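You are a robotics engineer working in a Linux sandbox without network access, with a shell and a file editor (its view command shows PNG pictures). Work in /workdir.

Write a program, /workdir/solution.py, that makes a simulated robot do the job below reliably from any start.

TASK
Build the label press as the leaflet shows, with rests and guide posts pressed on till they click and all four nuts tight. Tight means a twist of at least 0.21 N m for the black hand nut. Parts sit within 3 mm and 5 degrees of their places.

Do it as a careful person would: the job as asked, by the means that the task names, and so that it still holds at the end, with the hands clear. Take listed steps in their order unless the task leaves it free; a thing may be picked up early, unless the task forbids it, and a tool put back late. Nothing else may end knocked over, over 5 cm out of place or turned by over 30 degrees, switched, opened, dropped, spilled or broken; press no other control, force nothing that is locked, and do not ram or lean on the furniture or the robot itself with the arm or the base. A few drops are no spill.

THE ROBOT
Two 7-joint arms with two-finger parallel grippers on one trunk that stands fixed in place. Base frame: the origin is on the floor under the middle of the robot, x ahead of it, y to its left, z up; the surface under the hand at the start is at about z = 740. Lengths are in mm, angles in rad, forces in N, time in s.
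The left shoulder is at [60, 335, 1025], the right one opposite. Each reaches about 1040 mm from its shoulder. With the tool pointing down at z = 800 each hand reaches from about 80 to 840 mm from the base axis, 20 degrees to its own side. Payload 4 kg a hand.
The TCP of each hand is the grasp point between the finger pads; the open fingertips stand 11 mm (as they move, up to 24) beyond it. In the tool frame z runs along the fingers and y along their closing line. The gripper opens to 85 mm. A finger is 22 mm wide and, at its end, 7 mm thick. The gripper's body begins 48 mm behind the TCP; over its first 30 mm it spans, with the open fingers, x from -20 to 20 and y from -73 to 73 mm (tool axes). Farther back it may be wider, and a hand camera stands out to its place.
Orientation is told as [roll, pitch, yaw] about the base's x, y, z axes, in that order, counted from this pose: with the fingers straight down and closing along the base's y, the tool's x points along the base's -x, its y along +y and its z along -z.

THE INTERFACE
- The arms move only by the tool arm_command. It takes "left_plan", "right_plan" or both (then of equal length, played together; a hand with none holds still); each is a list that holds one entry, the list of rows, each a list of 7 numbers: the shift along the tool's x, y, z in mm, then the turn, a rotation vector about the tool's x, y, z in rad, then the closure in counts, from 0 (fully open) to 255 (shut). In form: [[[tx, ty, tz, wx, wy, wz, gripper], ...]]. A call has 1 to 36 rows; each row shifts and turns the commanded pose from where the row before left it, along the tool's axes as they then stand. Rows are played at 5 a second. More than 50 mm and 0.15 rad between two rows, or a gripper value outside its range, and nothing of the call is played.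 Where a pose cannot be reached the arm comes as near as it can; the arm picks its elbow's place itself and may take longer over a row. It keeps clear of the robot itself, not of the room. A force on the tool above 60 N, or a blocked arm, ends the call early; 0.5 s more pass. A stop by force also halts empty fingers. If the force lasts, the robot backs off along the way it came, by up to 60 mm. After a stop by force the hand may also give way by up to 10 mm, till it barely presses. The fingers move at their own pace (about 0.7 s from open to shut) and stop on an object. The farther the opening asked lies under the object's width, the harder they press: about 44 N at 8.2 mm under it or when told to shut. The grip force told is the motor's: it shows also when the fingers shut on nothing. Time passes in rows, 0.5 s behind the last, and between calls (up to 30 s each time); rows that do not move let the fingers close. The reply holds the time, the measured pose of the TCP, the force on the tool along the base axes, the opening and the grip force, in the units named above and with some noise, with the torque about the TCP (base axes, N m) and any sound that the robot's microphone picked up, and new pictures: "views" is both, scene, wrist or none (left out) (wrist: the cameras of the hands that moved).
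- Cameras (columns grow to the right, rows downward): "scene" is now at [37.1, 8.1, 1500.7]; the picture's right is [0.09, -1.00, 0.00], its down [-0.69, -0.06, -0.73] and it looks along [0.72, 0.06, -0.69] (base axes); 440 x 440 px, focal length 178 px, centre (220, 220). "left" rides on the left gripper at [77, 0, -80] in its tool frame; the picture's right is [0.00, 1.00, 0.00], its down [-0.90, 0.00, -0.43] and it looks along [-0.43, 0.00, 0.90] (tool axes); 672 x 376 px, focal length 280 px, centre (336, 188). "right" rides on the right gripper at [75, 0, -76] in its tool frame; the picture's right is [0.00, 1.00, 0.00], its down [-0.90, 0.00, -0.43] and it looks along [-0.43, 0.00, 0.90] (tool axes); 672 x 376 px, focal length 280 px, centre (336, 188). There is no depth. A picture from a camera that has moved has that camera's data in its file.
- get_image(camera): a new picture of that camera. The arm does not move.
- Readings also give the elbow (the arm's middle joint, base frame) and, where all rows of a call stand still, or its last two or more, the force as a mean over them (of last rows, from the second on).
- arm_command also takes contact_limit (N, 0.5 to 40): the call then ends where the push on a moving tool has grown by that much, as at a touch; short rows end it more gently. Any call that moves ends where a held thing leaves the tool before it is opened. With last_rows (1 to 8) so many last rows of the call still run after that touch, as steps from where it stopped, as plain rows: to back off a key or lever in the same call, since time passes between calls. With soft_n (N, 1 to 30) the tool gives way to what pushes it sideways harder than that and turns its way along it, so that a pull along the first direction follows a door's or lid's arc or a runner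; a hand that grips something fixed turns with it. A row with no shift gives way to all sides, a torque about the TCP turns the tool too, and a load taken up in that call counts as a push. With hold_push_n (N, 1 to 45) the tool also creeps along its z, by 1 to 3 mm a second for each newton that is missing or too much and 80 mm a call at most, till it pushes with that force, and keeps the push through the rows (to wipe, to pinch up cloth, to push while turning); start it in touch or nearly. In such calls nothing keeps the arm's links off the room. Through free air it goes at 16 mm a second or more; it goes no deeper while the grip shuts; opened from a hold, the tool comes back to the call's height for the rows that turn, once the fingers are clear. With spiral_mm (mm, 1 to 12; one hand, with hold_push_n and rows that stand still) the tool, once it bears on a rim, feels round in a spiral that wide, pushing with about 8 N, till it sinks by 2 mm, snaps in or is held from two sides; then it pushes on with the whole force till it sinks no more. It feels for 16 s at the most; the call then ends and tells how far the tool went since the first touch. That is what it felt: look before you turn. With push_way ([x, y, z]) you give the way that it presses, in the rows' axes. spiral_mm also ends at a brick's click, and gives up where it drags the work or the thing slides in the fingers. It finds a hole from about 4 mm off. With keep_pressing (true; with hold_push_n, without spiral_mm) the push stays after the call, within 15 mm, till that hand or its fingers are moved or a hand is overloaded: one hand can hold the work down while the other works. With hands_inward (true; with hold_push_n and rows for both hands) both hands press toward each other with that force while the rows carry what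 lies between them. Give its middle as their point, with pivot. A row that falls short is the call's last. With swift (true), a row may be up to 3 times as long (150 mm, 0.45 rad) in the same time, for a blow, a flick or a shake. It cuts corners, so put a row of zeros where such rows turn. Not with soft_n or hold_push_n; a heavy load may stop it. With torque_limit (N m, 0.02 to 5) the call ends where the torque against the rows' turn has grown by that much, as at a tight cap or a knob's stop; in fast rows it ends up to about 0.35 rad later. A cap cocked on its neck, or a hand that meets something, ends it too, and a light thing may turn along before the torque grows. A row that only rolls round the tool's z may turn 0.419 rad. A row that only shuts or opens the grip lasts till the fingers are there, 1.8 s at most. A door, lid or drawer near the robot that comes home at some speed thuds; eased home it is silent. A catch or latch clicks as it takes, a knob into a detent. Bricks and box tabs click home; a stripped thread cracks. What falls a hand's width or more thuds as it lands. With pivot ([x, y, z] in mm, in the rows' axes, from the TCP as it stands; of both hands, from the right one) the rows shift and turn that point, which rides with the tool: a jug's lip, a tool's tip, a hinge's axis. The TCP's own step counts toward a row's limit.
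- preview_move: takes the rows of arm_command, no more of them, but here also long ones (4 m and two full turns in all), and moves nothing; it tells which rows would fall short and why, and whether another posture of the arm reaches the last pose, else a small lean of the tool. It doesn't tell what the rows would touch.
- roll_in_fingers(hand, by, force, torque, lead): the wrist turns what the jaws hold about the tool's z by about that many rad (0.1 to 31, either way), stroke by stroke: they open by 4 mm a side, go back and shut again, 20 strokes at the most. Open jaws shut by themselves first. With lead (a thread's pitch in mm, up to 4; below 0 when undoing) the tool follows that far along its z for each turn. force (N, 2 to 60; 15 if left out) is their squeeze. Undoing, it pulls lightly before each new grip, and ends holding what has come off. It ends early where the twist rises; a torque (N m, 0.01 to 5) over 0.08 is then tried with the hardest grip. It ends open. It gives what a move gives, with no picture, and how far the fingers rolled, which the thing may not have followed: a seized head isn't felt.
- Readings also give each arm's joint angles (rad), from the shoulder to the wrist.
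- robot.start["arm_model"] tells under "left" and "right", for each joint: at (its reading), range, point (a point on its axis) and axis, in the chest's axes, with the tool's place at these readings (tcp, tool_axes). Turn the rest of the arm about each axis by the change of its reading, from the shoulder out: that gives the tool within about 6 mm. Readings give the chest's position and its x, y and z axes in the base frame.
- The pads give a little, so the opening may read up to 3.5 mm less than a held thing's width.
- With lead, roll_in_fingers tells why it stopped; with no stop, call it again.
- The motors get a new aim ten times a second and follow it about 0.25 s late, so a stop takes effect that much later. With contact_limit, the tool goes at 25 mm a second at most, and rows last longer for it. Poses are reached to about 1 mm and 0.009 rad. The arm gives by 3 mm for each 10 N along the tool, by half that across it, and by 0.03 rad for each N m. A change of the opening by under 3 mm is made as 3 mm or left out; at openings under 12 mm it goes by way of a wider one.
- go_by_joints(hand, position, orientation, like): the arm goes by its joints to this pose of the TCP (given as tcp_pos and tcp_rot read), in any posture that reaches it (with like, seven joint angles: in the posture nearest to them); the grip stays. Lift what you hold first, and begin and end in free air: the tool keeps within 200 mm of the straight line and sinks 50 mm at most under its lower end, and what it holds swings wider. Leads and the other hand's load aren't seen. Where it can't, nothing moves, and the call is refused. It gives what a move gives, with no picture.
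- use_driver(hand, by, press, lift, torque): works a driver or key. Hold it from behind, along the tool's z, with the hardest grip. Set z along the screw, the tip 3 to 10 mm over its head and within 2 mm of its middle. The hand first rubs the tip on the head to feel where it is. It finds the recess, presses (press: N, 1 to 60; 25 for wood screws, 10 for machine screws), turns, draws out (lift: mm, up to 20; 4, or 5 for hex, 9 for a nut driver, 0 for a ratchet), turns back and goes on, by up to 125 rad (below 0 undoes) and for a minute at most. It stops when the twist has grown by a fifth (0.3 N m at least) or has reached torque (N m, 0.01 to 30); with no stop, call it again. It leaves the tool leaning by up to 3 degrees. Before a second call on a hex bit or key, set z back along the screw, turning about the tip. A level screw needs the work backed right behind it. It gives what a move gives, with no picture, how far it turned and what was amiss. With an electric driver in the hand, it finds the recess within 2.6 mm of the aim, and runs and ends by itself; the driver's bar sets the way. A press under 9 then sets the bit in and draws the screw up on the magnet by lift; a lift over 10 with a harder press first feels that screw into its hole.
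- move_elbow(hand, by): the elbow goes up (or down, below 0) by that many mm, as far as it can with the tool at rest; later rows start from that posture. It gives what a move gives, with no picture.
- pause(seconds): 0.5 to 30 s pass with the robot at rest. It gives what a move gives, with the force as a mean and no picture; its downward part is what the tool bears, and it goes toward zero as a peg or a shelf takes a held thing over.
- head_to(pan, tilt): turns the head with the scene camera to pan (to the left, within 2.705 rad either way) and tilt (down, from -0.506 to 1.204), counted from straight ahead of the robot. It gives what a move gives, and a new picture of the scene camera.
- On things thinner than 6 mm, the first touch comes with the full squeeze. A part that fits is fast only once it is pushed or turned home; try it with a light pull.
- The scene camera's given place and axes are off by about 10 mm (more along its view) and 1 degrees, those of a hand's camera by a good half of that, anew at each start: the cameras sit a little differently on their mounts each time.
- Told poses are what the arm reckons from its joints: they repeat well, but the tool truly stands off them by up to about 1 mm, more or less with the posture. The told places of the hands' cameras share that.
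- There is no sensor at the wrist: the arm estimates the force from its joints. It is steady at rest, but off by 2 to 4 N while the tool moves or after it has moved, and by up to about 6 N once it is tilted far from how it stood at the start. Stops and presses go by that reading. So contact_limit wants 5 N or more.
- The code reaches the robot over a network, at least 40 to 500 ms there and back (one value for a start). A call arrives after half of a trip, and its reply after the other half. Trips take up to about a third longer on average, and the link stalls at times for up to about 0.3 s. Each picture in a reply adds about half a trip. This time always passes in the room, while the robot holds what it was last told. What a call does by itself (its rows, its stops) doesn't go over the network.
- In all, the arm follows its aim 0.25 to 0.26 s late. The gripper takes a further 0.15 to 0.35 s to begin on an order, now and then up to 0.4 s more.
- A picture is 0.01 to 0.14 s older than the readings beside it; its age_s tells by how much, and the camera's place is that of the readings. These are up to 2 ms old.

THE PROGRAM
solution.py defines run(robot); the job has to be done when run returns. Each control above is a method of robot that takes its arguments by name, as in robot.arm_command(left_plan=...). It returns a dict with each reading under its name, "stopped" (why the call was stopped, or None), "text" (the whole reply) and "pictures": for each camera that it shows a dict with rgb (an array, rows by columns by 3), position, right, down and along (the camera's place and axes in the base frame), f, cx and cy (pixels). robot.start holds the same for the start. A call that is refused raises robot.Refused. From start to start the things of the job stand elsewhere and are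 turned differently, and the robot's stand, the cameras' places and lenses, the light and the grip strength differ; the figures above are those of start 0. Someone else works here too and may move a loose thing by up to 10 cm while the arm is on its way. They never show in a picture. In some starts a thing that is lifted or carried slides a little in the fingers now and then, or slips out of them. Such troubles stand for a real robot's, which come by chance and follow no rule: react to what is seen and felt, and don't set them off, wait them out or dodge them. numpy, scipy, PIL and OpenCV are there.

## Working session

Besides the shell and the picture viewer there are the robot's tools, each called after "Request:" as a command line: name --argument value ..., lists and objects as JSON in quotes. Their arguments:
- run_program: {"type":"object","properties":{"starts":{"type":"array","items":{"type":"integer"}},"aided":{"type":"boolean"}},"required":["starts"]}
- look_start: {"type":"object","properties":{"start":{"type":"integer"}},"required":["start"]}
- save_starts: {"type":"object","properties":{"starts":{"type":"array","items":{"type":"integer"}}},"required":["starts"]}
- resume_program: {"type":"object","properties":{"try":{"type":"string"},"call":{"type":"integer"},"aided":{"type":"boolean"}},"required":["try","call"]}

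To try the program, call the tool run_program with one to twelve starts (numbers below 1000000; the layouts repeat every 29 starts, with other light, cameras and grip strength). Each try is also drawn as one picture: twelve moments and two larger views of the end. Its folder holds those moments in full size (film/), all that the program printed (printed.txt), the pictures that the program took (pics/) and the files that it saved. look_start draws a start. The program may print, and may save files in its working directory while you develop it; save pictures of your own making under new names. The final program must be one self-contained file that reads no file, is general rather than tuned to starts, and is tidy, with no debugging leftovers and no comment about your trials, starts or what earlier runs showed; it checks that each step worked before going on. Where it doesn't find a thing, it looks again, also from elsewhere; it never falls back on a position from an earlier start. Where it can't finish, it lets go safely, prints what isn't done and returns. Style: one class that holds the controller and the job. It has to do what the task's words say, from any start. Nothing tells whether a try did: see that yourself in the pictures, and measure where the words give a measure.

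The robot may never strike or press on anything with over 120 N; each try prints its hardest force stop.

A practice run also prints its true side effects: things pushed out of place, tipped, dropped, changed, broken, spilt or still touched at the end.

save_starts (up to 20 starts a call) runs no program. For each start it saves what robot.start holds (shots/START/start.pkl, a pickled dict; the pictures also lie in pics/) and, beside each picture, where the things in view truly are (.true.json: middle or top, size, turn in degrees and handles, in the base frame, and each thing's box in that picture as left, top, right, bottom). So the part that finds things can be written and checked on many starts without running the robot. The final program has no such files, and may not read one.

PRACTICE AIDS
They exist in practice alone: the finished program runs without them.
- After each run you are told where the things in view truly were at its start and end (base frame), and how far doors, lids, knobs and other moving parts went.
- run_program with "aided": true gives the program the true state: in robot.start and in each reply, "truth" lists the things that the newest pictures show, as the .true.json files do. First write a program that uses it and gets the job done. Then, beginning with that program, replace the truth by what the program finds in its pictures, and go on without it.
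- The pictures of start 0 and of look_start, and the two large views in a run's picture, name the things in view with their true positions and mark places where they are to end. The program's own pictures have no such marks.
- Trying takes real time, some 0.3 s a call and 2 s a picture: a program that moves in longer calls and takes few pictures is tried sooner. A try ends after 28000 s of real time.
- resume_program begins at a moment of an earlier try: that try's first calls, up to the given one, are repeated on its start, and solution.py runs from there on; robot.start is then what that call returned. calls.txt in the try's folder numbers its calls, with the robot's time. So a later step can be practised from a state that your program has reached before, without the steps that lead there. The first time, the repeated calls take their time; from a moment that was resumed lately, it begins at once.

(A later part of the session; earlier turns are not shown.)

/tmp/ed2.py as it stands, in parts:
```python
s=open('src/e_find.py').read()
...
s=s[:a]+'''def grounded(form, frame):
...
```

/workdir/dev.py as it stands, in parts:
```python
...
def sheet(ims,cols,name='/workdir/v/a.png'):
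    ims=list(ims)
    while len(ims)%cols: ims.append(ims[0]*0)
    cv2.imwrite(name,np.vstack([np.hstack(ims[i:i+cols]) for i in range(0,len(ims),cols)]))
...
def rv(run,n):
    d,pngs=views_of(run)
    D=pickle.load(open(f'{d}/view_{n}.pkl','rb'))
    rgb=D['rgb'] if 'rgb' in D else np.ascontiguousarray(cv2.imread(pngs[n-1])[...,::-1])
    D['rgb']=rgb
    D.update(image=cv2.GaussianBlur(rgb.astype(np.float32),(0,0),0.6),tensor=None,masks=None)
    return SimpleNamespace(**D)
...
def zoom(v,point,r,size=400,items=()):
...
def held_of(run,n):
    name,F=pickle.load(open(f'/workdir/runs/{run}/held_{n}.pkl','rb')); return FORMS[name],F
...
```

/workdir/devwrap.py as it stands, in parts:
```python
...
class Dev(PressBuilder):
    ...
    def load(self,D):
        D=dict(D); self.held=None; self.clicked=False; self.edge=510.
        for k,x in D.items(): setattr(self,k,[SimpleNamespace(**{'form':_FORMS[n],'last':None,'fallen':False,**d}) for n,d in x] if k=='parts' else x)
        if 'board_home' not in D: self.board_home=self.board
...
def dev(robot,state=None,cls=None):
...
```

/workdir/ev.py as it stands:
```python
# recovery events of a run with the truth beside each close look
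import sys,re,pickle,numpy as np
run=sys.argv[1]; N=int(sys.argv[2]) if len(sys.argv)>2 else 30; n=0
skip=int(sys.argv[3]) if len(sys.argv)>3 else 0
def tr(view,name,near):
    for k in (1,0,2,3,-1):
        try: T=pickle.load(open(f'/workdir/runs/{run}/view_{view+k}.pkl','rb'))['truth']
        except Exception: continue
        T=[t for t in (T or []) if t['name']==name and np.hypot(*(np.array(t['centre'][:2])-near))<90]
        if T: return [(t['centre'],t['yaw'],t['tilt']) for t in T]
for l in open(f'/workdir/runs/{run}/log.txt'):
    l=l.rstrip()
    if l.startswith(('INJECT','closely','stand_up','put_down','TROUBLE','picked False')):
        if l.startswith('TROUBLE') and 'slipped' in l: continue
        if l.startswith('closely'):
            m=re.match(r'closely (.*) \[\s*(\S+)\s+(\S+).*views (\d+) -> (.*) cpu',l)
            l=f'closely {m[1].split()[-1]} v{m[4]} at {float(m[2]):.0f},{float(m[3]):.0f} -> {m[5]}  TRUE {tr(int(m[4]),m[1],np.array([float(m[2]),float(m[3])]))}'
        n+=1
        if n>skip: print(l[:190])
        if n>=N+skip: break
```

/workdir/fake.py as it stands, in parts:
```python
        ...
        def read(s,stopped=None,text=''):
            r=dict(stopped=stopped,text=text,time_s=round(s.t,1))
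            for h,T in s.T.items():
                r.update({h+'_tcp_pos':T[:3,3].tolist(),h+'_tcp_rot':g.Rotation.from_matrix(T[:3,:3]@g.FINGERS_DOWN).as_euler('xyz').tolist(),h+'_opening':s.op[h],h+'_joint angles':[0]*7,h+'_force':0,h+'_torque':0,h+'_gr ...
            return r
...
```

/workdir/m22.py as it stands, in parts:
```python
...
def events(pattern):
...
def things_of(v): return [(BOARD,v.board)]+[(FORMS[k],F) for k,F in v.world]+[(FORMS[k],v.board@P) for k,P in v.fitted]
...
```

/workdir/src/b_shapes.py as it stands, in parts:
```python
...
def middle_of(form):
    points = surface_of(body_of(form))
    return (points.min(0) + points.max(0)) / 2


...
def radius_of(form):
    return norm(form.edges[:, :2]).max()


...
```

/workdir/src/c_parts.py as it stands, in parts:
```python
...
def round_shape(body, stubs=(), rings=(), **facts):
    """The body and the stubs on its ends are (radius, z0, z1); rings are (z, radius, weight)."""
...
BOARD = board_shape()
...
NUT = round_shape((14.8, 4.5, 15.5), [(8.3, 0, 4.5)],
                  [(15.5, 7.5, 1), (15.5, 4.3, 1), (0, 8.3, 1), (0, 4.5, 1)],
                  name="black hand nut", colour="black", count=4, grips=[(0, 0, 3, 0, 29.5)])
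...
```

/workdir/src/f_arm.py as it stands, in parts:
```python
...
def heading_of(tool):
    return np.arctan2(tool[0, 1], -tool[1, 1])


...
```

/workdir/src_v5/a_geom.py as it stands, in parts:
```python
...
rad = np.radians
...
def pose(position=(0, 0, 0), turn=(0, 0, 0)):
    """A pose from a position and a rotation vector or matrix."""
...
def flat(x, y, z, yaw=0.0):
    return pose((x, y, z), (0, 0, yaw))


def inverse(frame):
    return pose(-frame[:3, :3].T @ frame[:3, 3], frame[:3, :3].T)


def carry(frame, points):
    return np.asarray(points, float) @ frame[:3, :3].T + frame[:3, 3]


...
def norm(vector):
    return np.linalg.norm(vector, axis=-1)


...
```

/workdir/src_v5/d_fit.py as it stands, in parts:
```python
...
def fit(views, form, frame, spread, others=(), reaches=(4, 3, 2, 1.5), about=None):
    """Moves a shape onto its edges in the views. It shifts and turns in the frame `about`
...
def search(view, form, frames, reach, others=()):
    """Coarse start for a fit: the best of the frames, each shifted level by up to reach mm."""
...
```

```bash
cd /workdir && python3 - <<'EOF'
import glob,re,collections,numpy as np
S=collections.defaultdict(list)
for f in sorted(glob.glob('runs/0[123]*/log.txt')):
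    if f.split('/')[1][:3]<'018': continue
    name=None
    for l in open(f):
        if l.startswith('pick '): name=l.split('<')[0].split()[-1]
        if l.startswith('  held') and 'share' in l: S[name].append(float(l.split('share ')[1].split()[0]))
for k,v in S.items(): print(k,len(v),np.sort(v)[:8],np.median(v))
EOF
python3 - <<'EOF'
exec(open('/workdir/dev.py').read())
ims=[]
for run,n in (('030_start128',35),):
    v=rv(run,n); form,F=held_of(run,n); ims+= [zoom(v,F[:3,3],50,440),zoom(v,F[:3,3],50,440,[(form,F)])]
v=rv('030_start126',76); ims.append(zoom(v,(635,89,749),70,440))
for n in (77,78,79):
    v=rv('030_start126',n); ims.append(zoom(v,(635,89,749),70,440,[(BOARD,v.board)]))
sheet(ims,3)
EOF
```

```text
platen 37 [0.94 0.97 0.97 0.97 0.98 0.99 0.99 0.99] 1.0
rest 55 [0.43 0.55 0.6  0.61 0.62 0.63 0.66 0.67] 0.84
post 52 [0.82 0.84 0.86 0.86 0.86 0.88 0.88 0.9 ] 0.94
block 61 [0.36 0.81 0.83 0.84 0.84 0.84 0.84 0.84] 0.89
bar 29 [0.3  0.72 0.72 0.75 0.75 0.75 0.75 0.76] 0.83
top 50 [0.45 0.59 0.71 0.74 0.9  0.92 0.92 0.93] 0.975
nut 57 [0.8  0.81 0.82 0.82 0.83 0.83 0.84 0.84] 0.88
screen 16 [0.8  0.84 0.87 0.89 0.9  0.9  0.9  0.9 ] 0.9
strip 14 [0.78 0.81 0.81 0.85 0.88 0.88 0.88 0.89] 0.885
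None 14 [0.93 0.94 0.95 0.95 0.96 0.96 0.96 0.96] 0.96
```

View /workdir/v/a.png

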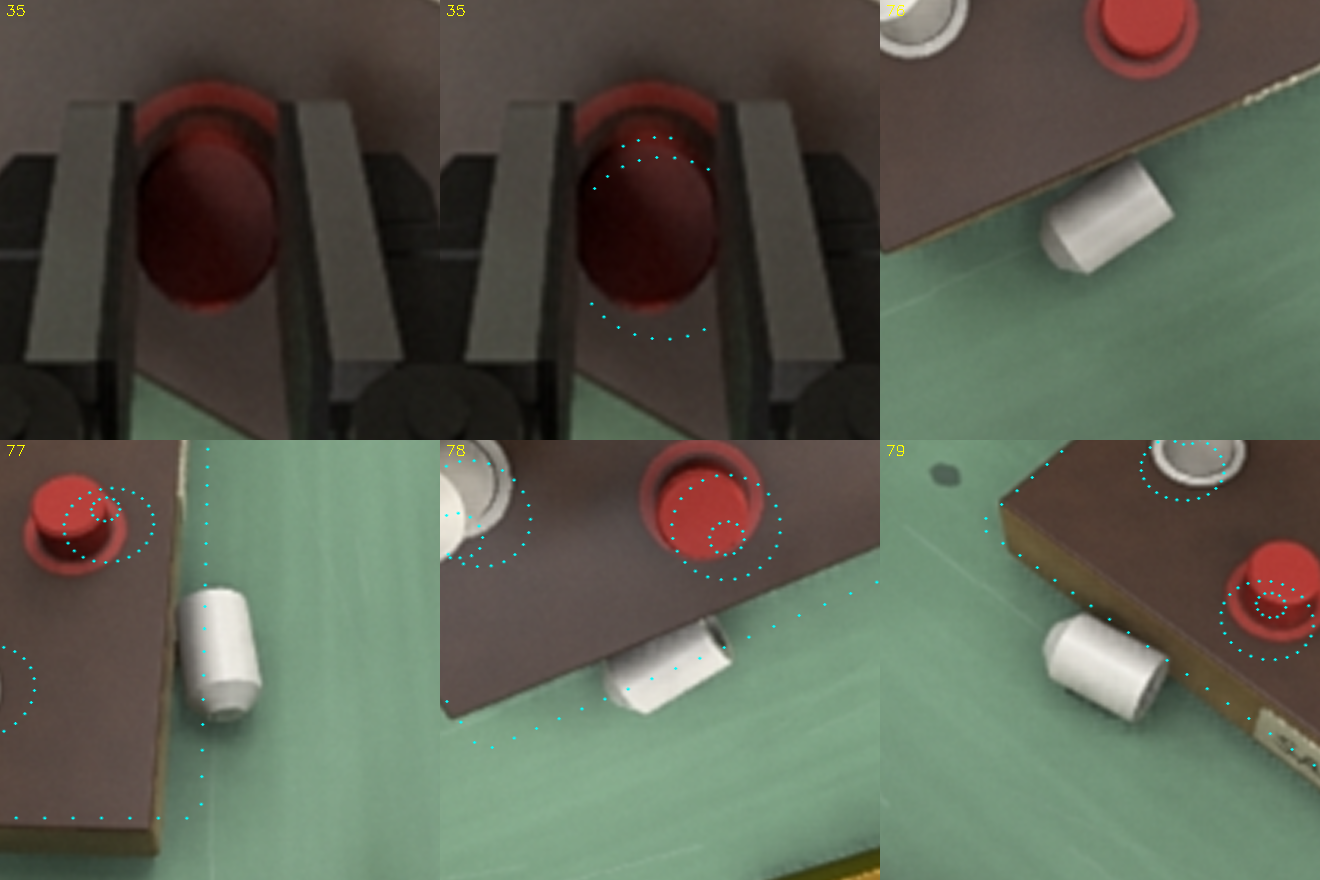

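```bash
cd /workdir && cat > m32.py <<'EOF'
exec(open('/workdir/dev.py').read())
exec(open('/workdir/src/f_arm.py').read())
import re
n=0
for f in sorted(glob.glob('/workdir/runs/0[123]*/held_*.pkl')):
    run=f.split('/')[-2]
    if run[:3]<'019': continue
    k=int(re.search(r'held_(\d+)',f)[1]); v=rv(run,k); form,F=held_of(run,k)
    out=[]
    for start in (F,search(v,form,[F],8)):
        about = flat(*carry(v.tool, (0, 0, 15))[:2], F[2, 3], heading_of(v.tool))
        spread = (2, 2, 1.5, *np.array([2, 2, 6]) * 1e-4 * radius_of(form))
        G,sh,c=fit([v],form,start,spread,(),(6,4,3,2,1.5),about); out.append((sh,G))
    n+=1; d=norm((out[0][1]-out[1][1])[:3,3]); H=flat(*F[:3,3],heading_of(v.tool))
    if d>0.5 or out[0][0]<0.6: print(run,k,form.name,'%.2f %.2f'%(out[0][0],out[1][0]),(inverse(H)@out[0][1])[:3,3],(inverse(H)@out[1][1])[:3,3])
print(n)
EOF
OMP_NUM_THREADS=1 python3 m32.py
```

```text
020_start114 327 red rubber rest 0.68 0.70 [ 0.01 -1.29 -0.81] [-0.28 -2.04 -0.76]
020_start115 158 hinge bar 0.30 0.41 [-1.18 -0.66 -0.  ] [ 7.54 -6.71 -0.54]
020_start115 245 yellow bearing top 0.59 0.54 [0.21 1.12 3.42] [-0.57 -0.06  1.42]
020_start115 332 yellow bearing top 0.71 0.64 [ 0.18 -0.06  2.75] [-0.48 -0.63  1.02]
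020_start116 80 white guide post 0.88 0.56 [ 0.45  0.61 -0.76] [ 6.23  0.05 -0.67]
020_start116 83 white guide post 0.86 0.60 [ 0.05 -0.09 -0.44] [ 6.4  -0.2  -0.06]
021_start119 90 blue bearing block 0.88 0.79 [-0.03 -0.82 -1.28] [ 0.66 -1.03  0.68]
021_start120 48 white guide post 0.96 0.58 [0.12 0.05 1.26] [6.06 0.36 0.4 ]
021_start121 52 blue bearing block 0.36 0.51 [1.88 1.02 0.3 ] [ 3.88  0.54 -1.63]
021_start124 144 printing screen 0.80 0.91 [ 0.14  0.31 -1.77] [-0.3  -0.   -0.35]
021_start124 60 red rubber rest 0.67 0.94 [ 1.65  0.72 -0.01] [ 0.83 -0.17 -0.19]
021_start124 81 blue bearing block 0.90 0.67 [-0.27  0.51 -4.65] [ 1.1   0.27 -0.77]
021_start125 77 yellow bearing top 0.45 0.40 [-0.8   0.04 -0.65] [ 4.11 -5.59 -2.12]
030_start126 35 red rubber rest 0.63 0.23 [ 0.13  2.07 -0.47] [6.44 0.7  0.05]
030_start128 35 red rubber rest 0.43 0.86 [ 1.62 -0.44 -0.25] [3.41 1.91 0.03]
030_start128 72 white guide post 0.94 0.48 [ 0.19 -0.62 -0.24] [7.17 0.75 0.73]
030_start129 27 red rubber rest 0.60 0.60 [ 0.87  0.29 -0.03] [0.96 0.29 0.2 ]
030_start129 36 white guide post 0.94 0.66 [-0.12  0.12 -0.48] [ 6.24 -0.97  0.07]
324
```

```bash
cd /workdir && python3 ev.py 030_start133 60 | grep -A14 "INJECT black" | tail -32 | cut -c1-200; python3 - <<'EOF'
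import pickle
st=pickle.load(open('/workdir/shots/0/start.pkl','rb'))
print(str(st['arm_model']['left'])[:1200])
EOF
```

```text
INJECT black hand nut row 6 of 17
closely nut v119 at 669,-114 -> <626.1 -150.6 755.5 | -180.0 0.0 -87.3>  TRUE [([627.0, -151.0, 748.0], 180.0, 180)]
stand_up black hand nut <626.1 -150.6 755.5 | -180.0 0.0 -87.3>
put_down black hand nut <710.0 -325.0 754.8 | 90.0 -87.3 -10.0> right w 29.53 tool <711.4 -317.7 772.0 | 179.9 25.0 80.0>
closely nut v125 at 706,-336 -> <709.2 -324.3 754.8 | -90.0 4.2 170.1>  TRUE [([708.0, -332.0, 755.0], 170.0, 90), ([664.0, -277.0, 748.0], -84.0, 0)]
stand_up black hand nut <709.2 -324.3 754.8 | -90.0 4.2 170.1>
put_down black hand nut <710.0 -350.0 740.0 | 0.0 0.0 14.2> right w 29.56 tool <711.0 -358.6 773.5 | 180.0 25.1 -80.1>
closely nut v131 at 710,-350 -> <709.4 -349.8 740.0 | -0.0 0.0 46.7>  TRUE [([710.0, -350.0, 748.0], 22.0, 0), ([664.0, -277.0, 748.0], -84.0, 0)]
put_down black hand nut <635.0 200.0 740.0 | 0.0 0.0 45.0> right w 29.50 tool <631.6 196.3 770.1 | -179.6 -25.1 45.0>
INJECT printing screen row 5 of 26
closely screen v154 at 743,258 -> <743.0 258.0 740.2 | -0.0 0.0 0.2>  TRUE [([760.0, 258.0, 750.0], -90.0, 0)]
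INJECT black hand nut row 17 of 24
closely nut v168 at 672,-92 -> <671.2 -88.4 810.9 | 165.2 -12.8 -40.0>  TRUE [([715.0, -112.0, 808.0], 2.0, 0), ([672.0, -91.0, 805.0], 69.0, 158)]
stand_up black hand nut <671.2 -88.4 810.9 | 165.2 -12.8 -40.0>
put_down black hand nut <635.0 -350.0 759.6 | 165.2 -12.8 -50.1> right w 29.56 tool <635.8 -348.7 767.9 | 179.9 0.2 80.0>
closely nut v174 at 636,-351 -> <635.6 -351.5 755.5 | 180.0 0.0 20.5>  TRUE [([582.0, -288.0, 748.0], -74.0, 0), ([636.0, -352.0, 748.0], 60.0, 180)]
stand_up black hand nut <635.6 -351.5 755.5 | 180.0 0.0 20.5>
put_down black hand nut <610.0 325.0 754.8 | -90.0 9.5 90.0> left w 29.56 tool <616.7 324.4 772.5 | -180.0 25.1 -0.0>
closely nut v180 at 597,321 -> None  TRUE [([602.0, 322.0, 755.0], 90.0, 90)]
closely nut v188 at 650,106 -> None  TRUE [([714.0, 112.0, 808.0], -69.0, 0)]
closely nut v194 at 705,82 -> None  TRUE [([714.0, 112.0, 808.0], -69.0, 0)]
closely nut v200 at 710,-96 -> None  TRUE [([715.0, -112.0, 808.0], 2.0, 0)]
TROUBLE step 15 RuntimeError('a black hand nut cannot be found')
closely nut v210 at 598,321 -> <609.3 321.3 754.8 | 90.0 28.4 -90.2>  TRUE [([602.0, 322.0, 755.0], 90.0, 90)]
stand_up black hand nut <609.3 321.3 754.8 | 90.0 28.4 -90.2>
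put_down black hand nut <610.0 325.0 740.0 | 0.0 0.0 -118.4> left w 29.56 tool <619.0 325.2 773.1 | 179.8 24.9 -0.2>
--
INJECT black hand nut row 7 of 22
closely nut v226 at 628,237 -> <629.5 236.8 740.0 | 0.0 0.0 -114.4>  TRUE [([629.0, 237.0, 748.0], 35.0, 0)]
{'at': [-0.0473, 0.2049, -0.50475, 1.55456, 0.10088, 1.40726, 2.67646], 'range': [[-3.05433, 3.05433], [-2.19911, 2.19911], [-3.05433, 3.05433], [0.03491, 2.53073], [-3.05433, 3.05433], [-2.04204, 2.04204], [-3.05433, 3.05433]], 'point': [[60.0, 330.0, -128.4], [59.7, 335.4, 0.0], [102.2, 343.8, 206.0], [142.2, 340.1, 412.6], [323.3, 242.2, 379.4], [416.7, 195.1, 362.2], [416.7, 195.1, 194.7]], 'axis': [[0.0, 0.0, -1.0], [-0.0473, 0.9989, 0.0], [0.2033, 0.0096, 0.9791], [0.4316, 0.8967, -0.0984], [0.882, -0.4424, -0.1623], [0.4484, 0.8938, 0.0009], [0.0008, 0.0006, -1.0]], 'slides': [False, False, False, False, False, False, False], 'tcp': [416.9, 195.2, 52.7], 'tool_axes': [[-1.0, -0.0001, -0.0008], [-0.0001, 1.0, 0.0006], [0.0008, 0.0006, -1.0]]}
```

```bash
cd /workdir && cat > m33.py <<'EOF'
exec(open('/workdir/m22.py').read().split("if __name__")[0])
E=[e for e in events('0[123]*') if e[2]=='black hand nut' and e[4] and e[0][:3]>='019']
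D=[]
for e in E:
    run,n,name,p,t=e
    if abs(t['tilt']-90)>3 and t['tilt']<177: continue
    views=[rv(run,n+k) for k in range(4)]; th=things_of(views[0])
    best=None
    for yaw in (0,90,180,270) if t['tilt']<100 else (0,):
        F=flat(*t['centre'],rad(t['yaw']+yaw))@pose(turn=(rad(t['tilt']),0,0))@pose((0,0,-7.75))
        for dx in (-1.5,0,1.5):
            G,sh,c=fit(views,NUT,F@pose((0,0,dx)),(3,3,3,.1,.1,.1),th,about=pose(carry(F,middle_of(NUT))))
            if best is None or sh>best[0]: best=(sh,G)
    D.append((run,n,t['tilt'],best[1])); print(run,n,t['tilt'],'%.2f'%best[0])
pickle.dump(D,open('/tmp/nuts.pkl','wb'))
ims=[]
for run,n,tl,G in D:
    if (run,n) in (('030_start133',180),('021_start120',219)):
        for k in range(4):
            v=rv(run,n+k); ims+=[zoom(v,carry(G,middle_of(NUT)),34,330,[(NUT,G)])]
        for k in range(4):
            v=rv(run,n+k); ims+=[zoom(v,carry(G,middle_of(NUT)),34,330)]
sheet(ims,4)
EOF
OMP_NUM_THREADS=1 python3 m33.py | paste - - - -
```

```text
020_start111 539 180 0.94	020_start112 383 180 0.99	020_start116 414 180 0.91	021_start118 112 180 0.96
021_start118 118 90 0.82	021_start118 160 90 0.86	021_start120 109 180 0.99	021_start120 115 90 0.88
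021_start120 213 180 0.94	021_start120 219 90 0.75	021_start124 112 180 1.00	021_start124 118 90 0.83
021_start124 196 90 0.79	030_start132 88 180 0.94	030_start132 94 90 0.85	030_start133 119 180 0.91
030_start133 125 90 0.94	030_start133 174 180 0.95	030_start133 180 90 0.70	
```

View /workdir/v/a.png

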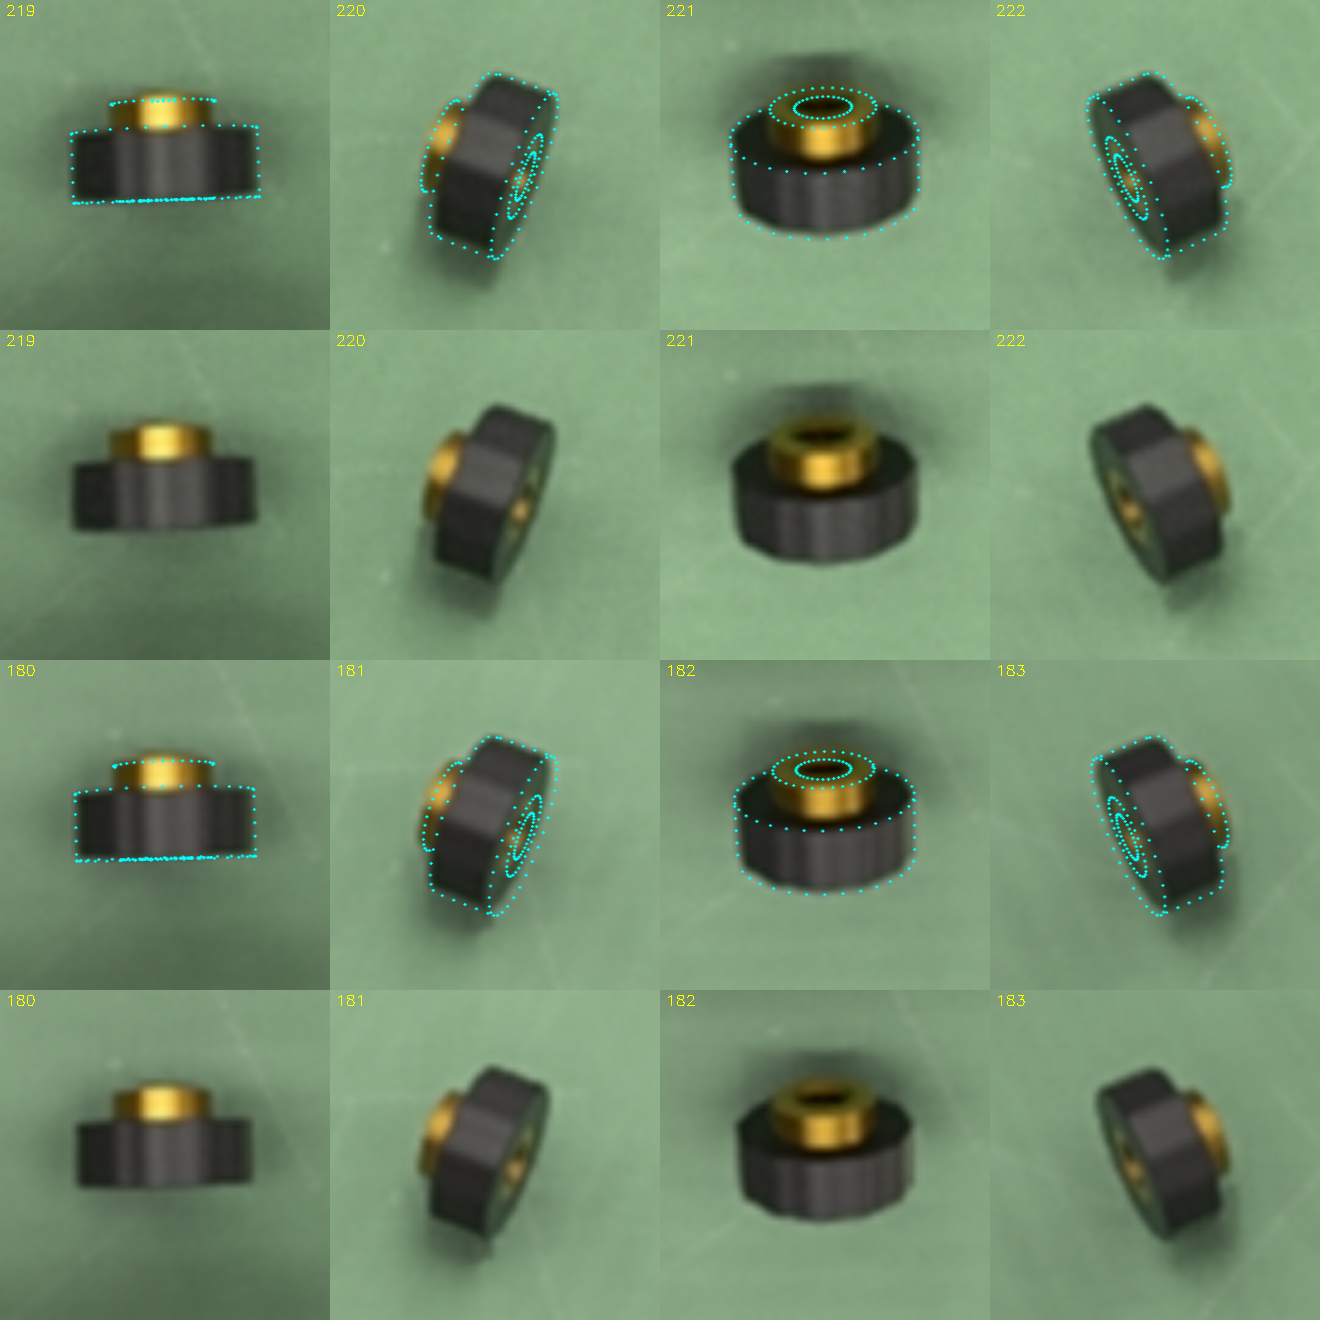

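```bash
cd /workdir && cat > m34.py <<'EOF'
exec(open('/workdir/m22.py').read().split("if __name__")[0])
D=[(tl,[rv(run,n+k) for k in range(4)],G) for run,n,tl,G in pickle.load(open('/tmp/nuts.pkl','rb'))]
for run,n in (('021_start119',139),('021_start120',121),('021_start120',225),('021_start123',125),('021_start123',148),('021_start124',124)):
    e=[e for e in events(run) if e[1]==n][0]; c=e[4]['centre']
    vs=[rv(run,n+k) for k in range(4)]; D.append((0,vs,fit(vs,NUT,flat(c[0],c[1],740),(3,3,3,.1,.1,.1))[0]))
def mk(p):
    r,z0,z1,rs,zb,r1,r2,r3=p
    return round_shape((r,z0,z1),[(rs,zb,z0)],[(z1,r1,1),(z1,r2,1),(zb,rs,1),(zb,r3,1)],name='n')
def score(p):
    f=mk(p); s={0:[],90:[],180:[]}
    for tl,vs,G in D: s[int(round(tl/90)*90)].append(fit(vs,f,G,(3,3,3,.1,.1,.1),(),(2,1.5))[1])
    return np.mean(s[90])*2+np.mean(s[0])+np.mean(s[180]),{k:(round(min(v),2),round(np.mean(v),2)) for k,v in s.items()}
p=np.array([14.8,4.5,15.5,8.3,0,7.5,4.3,4.5]); b=score(p); print(p,b)
for step in (0.4,0.4,0.2):
    for i in range(8):
        if i==2: continue
        for d in (step,-step):
            q=p.copy(); q[i]+=d; s=score(q)
            if s[0]>b[0]+0.003: p,b=q,s; break
    print(p,b)
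EOF
OMP_NUM_THREADS=1 python3 m34.py | sed 's/np.float64//g'
```

```text
[14.8  4.5 15.5  8.3  0.   7.5  4.3  4.5] ((3.550250006623696), {0: ((0.95), (0.98)), 90: ((0.7), (0.82)), 180: ((0.85), (0.93))})
[14.4  4.5 15.5  8.3  0.   7.5  4.3  4.5] ((3.57439537873308), {0: ((0.96), (0.97)), 90: ((0.74), (0.84)), 180: ((0.84), (0.92))})
[14.4  4.5 15.5  8.3  0.   7.5  4.3  4.5] ((3.57439537873308), {0: ((0.96), (0.97)), 90: ((0.74), (0.84)), 180: ((0.84), (0.92))})
[14.4  4.5 15.5  8.3  0.   7.5  4.3  4.7] ((3.580857624135376), {0: ((0.96), (0.97)), 90: ((0.74), (0.84)), 180: ((0.88), (0.92))})
```

```bash
cd /workdir && ./lg.sh 030_start126 | grep -A7 "^stand_up white guide post <62[49]\|^stand_up white guide post <632" | sed -e 's/ J \[[^]]*\]//' | cut -c1-200 | head -26; ./lg.sh 030_start126 | grep -B3 -A1 "force on\|60 N\|above" | sed -e 's/ J \[[^]]*\]//' | cut -c1-260 | head -12; grep -n "def surface_of" -B3 -A28 src/b_shapes.py; grep -n "def hand_shape" -B22 -A14 src/b_shapes.py
```

```text
stand_up white guide post <624.8 24.8 749.5 | 90.0 -40.4 -158.2>
  #223 557.0 r 20 [601.6  28.7 839.9] hd 22 err [ 0.7 -0.  -1.3] [-0.1 -0.1 -0.2] F [-5.9, 1.4, 5.1] op 85.2/0.0 
  #224 559.0 r 4 [601.3  29.  806.4] hd 22 err [0.4 0.3 0.2] [ 0.2  0.1 -0. ] F [-5.7, 3.8, 4.6] op 39.2/0.0 
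  #225 562.0 r 12 [600.2  28.6 765.9] hd 22 err [-0.7 -0.1 -0.3] [-0.2  0.1  0. ] F [-4.8, 4.4, 3.3] op 39.2/0.1 
  touch 10 left -0.33
  #226 563.7 r 1 [600.4  28.4 767.1] hd 22 err [-0.5 -0.3  0.9] [-0.2  0.1  0. ] F [-5.1, 4.5, 2.9] op 0.0/34.1 
  #227 565.0 r 1 [600.4  28.5 767.2] hd 22 err [-0.5 -0.2  1. ] [-0.2  0.1  0. ] F [-5.2, 4.5, 2.6] op 38.8/0.1 
  #228 566.8 r 5 [600.4  29.3 842.3] hd 22 err [-0.5  0.6  1.1] [-0.2  0.1  0. ] F [-6.8, 3.7, 2.2] op 38.8/0.1 
--
stand_up white guide post <629.3 33.6 749.4 | 90.0 -73.9 -175.3>
  #243 618.8 r 21 [610.   44.1 841.9] hd 5 err [ 2.4 -0.2  0.7] [-0.2  0.1 -0.1] F [-3.3, 4.1, 0.8] op 85.2/0.1 
  #244 620.3 r 4 [606.9  44.9 806. ] hd 5 err [-0.7  0.6 -0.2] [0.4 0.1 0. ] F [-5.7, 3.6, 2.4] op 38.4/0.1 
  #245 623.1 r 11 [607.8  44.1 766.2] hd 5 err [ 0.2 -0.2 -0. ] [-0.1  0.1 -0. ] F [-4.2, 4.2, 3.2] op 38.4/0.0 
  touch 10 left -0.03
  #246 625.3 r 1 [606.7  44.2 769.5] hd 5 err [-0.9 -0.1  3.3] [ 0.1 -0.7  0.1] F [-7.5, 4.1, 2.6] op 0.0/34.7 stopped in row 1 (right hand): the held thing left the tool; the commanded pose is now th
  #247 626.8 r 1 [607.6  44.3 769.5] hd 5 err [0.9 0.1 0. ] [0. 0. 0.] F [-6.3, 4.2, 2.6] op 38.8/0.0 
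  #248 628.4 r 5 [607.   44.5 844.2] hd 5 err [ 0.3  0.3 -0.3] [0. 0. 0.] F [-4.0, 4.2, 3.0] op 38.8/0.1 
--
stand_up white guide post <632.7 54.1 749.5 | -90.0 -86.2 3.8>
  #263 677.5 l 18 [612.9  66.4 839.7] hd 4 err [ 1.6  1.2 -1.5] [0.1 0.1 0.4] F [0.7, -0.1, 2.1] op 85.2/0.0 
  #264 679.5 l 4 [611.3  64.5 806.5] hd 4 err [ 0.  -0.7  0.3] [ 0.1  0.1 -0.1] F [-0.1, -0.4, 1.1] op 39.2/0.0 
  #265 682.6 l 12 [611.2  66.1 765.7] hd 4 err [-0.1  0.9 -0.5] [ 0.1  0.1 -0.1] F [0.4, -1.1, 1.6] op 39.2/0.1 
  touch 10 left -0.53
  #266 684.7 l 1 [610.6  65.3 768.8] hd 4 err [-0.7  0.1  2.6] [-0.  -0.4 -0. ] F [-0.1, -2.0, 2.4] op 0.0/32.3 stopped in row 1 (left hand): the held thing left the tool; the commanded pose is now th
  #267 686.2 l 1 [610.9  65.2 768.8] hd 4 err [ 0.3 -0.1  0. ] [0. 0. 0.] F [0.5, -1.1, 0.8] op 38.8/0.3 
  #268 687.8 l 5 [610.7  65.7 843.4] hd 4 err [ 0.1  0.4 -0.4] [-0.   0.1 -0. ] F [0.9, -1.3, 0.0] op 38.8/0.0 
  #425 1133.6 r 4 [615.2  83.  806.3] hd 10 err [0.2 0.5 0.1] [-0.1  0.1  0.1] F [-5.5, 2.5, 4.5] op 38.8/0.0 
  #426 1136.6 r 12 [614.8  82.5 766.7] hd 10 err [-0.2  0.   0.5] [ 0.2 -0.2  0.1] F [-5.6, 4.7, 3.1] op 38.8/0.1 
  touch 10 left 0.47
  #427 1138.3 r 1 [615.   81.3 771.3] hd 10 err [ 0.  -1.2  5.1] [ 0.5 -0.6  0.1] F [-7.5, 3.6, 5.9] op 0.0/32.8 stops so far: 1, the hardest at 60 N stopped in row 1 (right hand): the force on the tool passed its limit at 60 N (the readings are from after the
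  #428 1139.8 r 1 [614.9  82.4 771.3] hd 10 err [-0.1  1.1  0. ] [-0.   0.1  0. ] F [-6.8, 4.4, 4.6] op 38.8/0.1 stops so far: 1, the hardest at 60 N
  #429 1141.5 r 5 [614.7  81.9 846.1] hd 10 err [-0.3  0.6 -0.2] [-0.   0.1  0. ] F [-6.0, 4.5, 3.9] op 38.8/0.0 stops so far: 1, the hardest at 60 N
  #430 1146.8 r 22 [ 489.7 -528.9  980.3] hd -0 err [-0.3  1.1  0.3] [ 0.1  0.  -0. ] F [-1.7, 1.6, 0.7] op 38.8/0.0 stops so far: 1, the hardest at 60 N
  #431 1148.1 r go_by_joints [ 489.6 -530.1  980. ] hd -0 err [-0.4 -0.1  0. ] [ 0.1  0.  -0. ] F [-2.4, 1.7, 2.6] op 38.8/0.0 stops so far: 1, the hardest at 60 N
find white guide post [637.51  73.75 749.41] fallen True
  #432 1151.6 l 14 [606.8  85.6 935.3] hd -23 err [-0.4 -0.5 -0.2] [0.3 0.1 0.2] F [1.6, 0.3, 0.6] op 85.2/0.0 stops so far: 1, the hardest at 60 N
  #433 view 138 left
  #434 1154.3 l 8 [604.4 104.4 866. ] hd -23 err [ 0.7  0.3 -0.1] [0.3 0.1 0.3] F [0.9, 0.7, 1.0] op 85.2/0.1 stops so far: 1, the hardest at 60 N
105-    return shape(boxes=boxes)
106-
107-
108:def surface_of(form, step=3.0):
109-    """Points all over a shape's solids."""
110-    if not hasattr(form, "surface"):
111-        points = []
112-        for box in form.boxes:
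113-            ticks = [np.linspace(a, b, int((b - a) / step) + 2) for a, b in box.reshape(3, 2)]
114-            grid = np.stack(np.meshgrid(*ticks), -1).reshape(-1, 3)
115-            points.append(grid[((grid == box[::2]) | (grid == box[1::2])).any(1)])
116-        for x, y, radius, z0, z1 in form.rods:
117-            rings = [(z, radius) for z in np.linspace(z0, z1, int((z1 - z0) / step) + 2)]
118-            rings += [(z, r) for z in (z0, z1) for r in np.arange(1, radius, step)]
119-            points += [circle(x, y, z, r, count=int(2 * r) + 4)[:, :3] for z, r in rings]
120-        form.surface = np.vstack(points)
121-    return form.surface
122-
123-
124-@lru_cache(None)
125-def hand_shape(opening):
126-    """The gripper with its camera and the wrist."""
127-    form = shape(boxes=[*gripper_shape(opening).boxes,
128-                        (36, 100, -65, 65, -115, -65), (-45, 45, -45, 45, -310, -140)])
129-    surface_of(form, 8.0)
130-    return form
131-
132-
133-def lowest(form, frame):
134-    return carry(frame, surface_of(form))[:, 2].min()
135-
136-
103-                                    (20, half, min(half + 40, 73), -80, tip - 60)):
104-        boxes += [(-x, x, inner, outer, z0, z1), (-x, x, -outer, -inner, z0, z1)]
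105-    return shape(boxes=boxes)
106-
107-
108-def surface_of(form, step=3.0):
109-    """Points all over a shape's solids."""
110-    if not hasattr(form, "surface"):
111-        points = []
112-        for box in form.boxes:
113-            ticks = [np.linspace(a, b, int((b - a) / step) + 2) for a, b in box.reshape(3, 2)]
114-            grid = np.stack(np.meshgrid(*ticks), -1).reshape(-1, 3)
115-            points.append(grid[((grid == box[::2]) | (grid == box[1::2])).any(1)])
116-        for x, y, radius, z0, z1 in form.rods:
117-            rings = [(z, radius) for z in np.linspace(z0, z1, int((z1 - z0) / step) + 2)]
118-            rings += [(z, r) for z in (z0, z1) for r in np.arange(1, radius, step)]
119-            points += [circle(x, y, z, r, count=int(2 * r) + 4)[:, :3] for z, r in rings]
120-        form.surface = np.vstack(points)
121-    return form.surface
122-
123-
124-@lru_cache(None)
125:def hand_shape(opening):
126-    """The gripper with its camera and the wrist."""
127-    form = shape(boxes=[*gripper_shape(opening).boxes,
128-                        (36, 100, -65, 65, -115, -65), (-45, 45, -45, 45, -310, -140)])
129-    surface_of(form, 8.0)
130-    return form
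131-
132-
133-def lowest(form, frame):
134-    return carry(frame, surface_of(form))[:, 2].min()
135-
136-
137-def body_of(form):
138-    """The main solids of a shape, which have its colour."""
139-    return getattr(form, "body", form)
```

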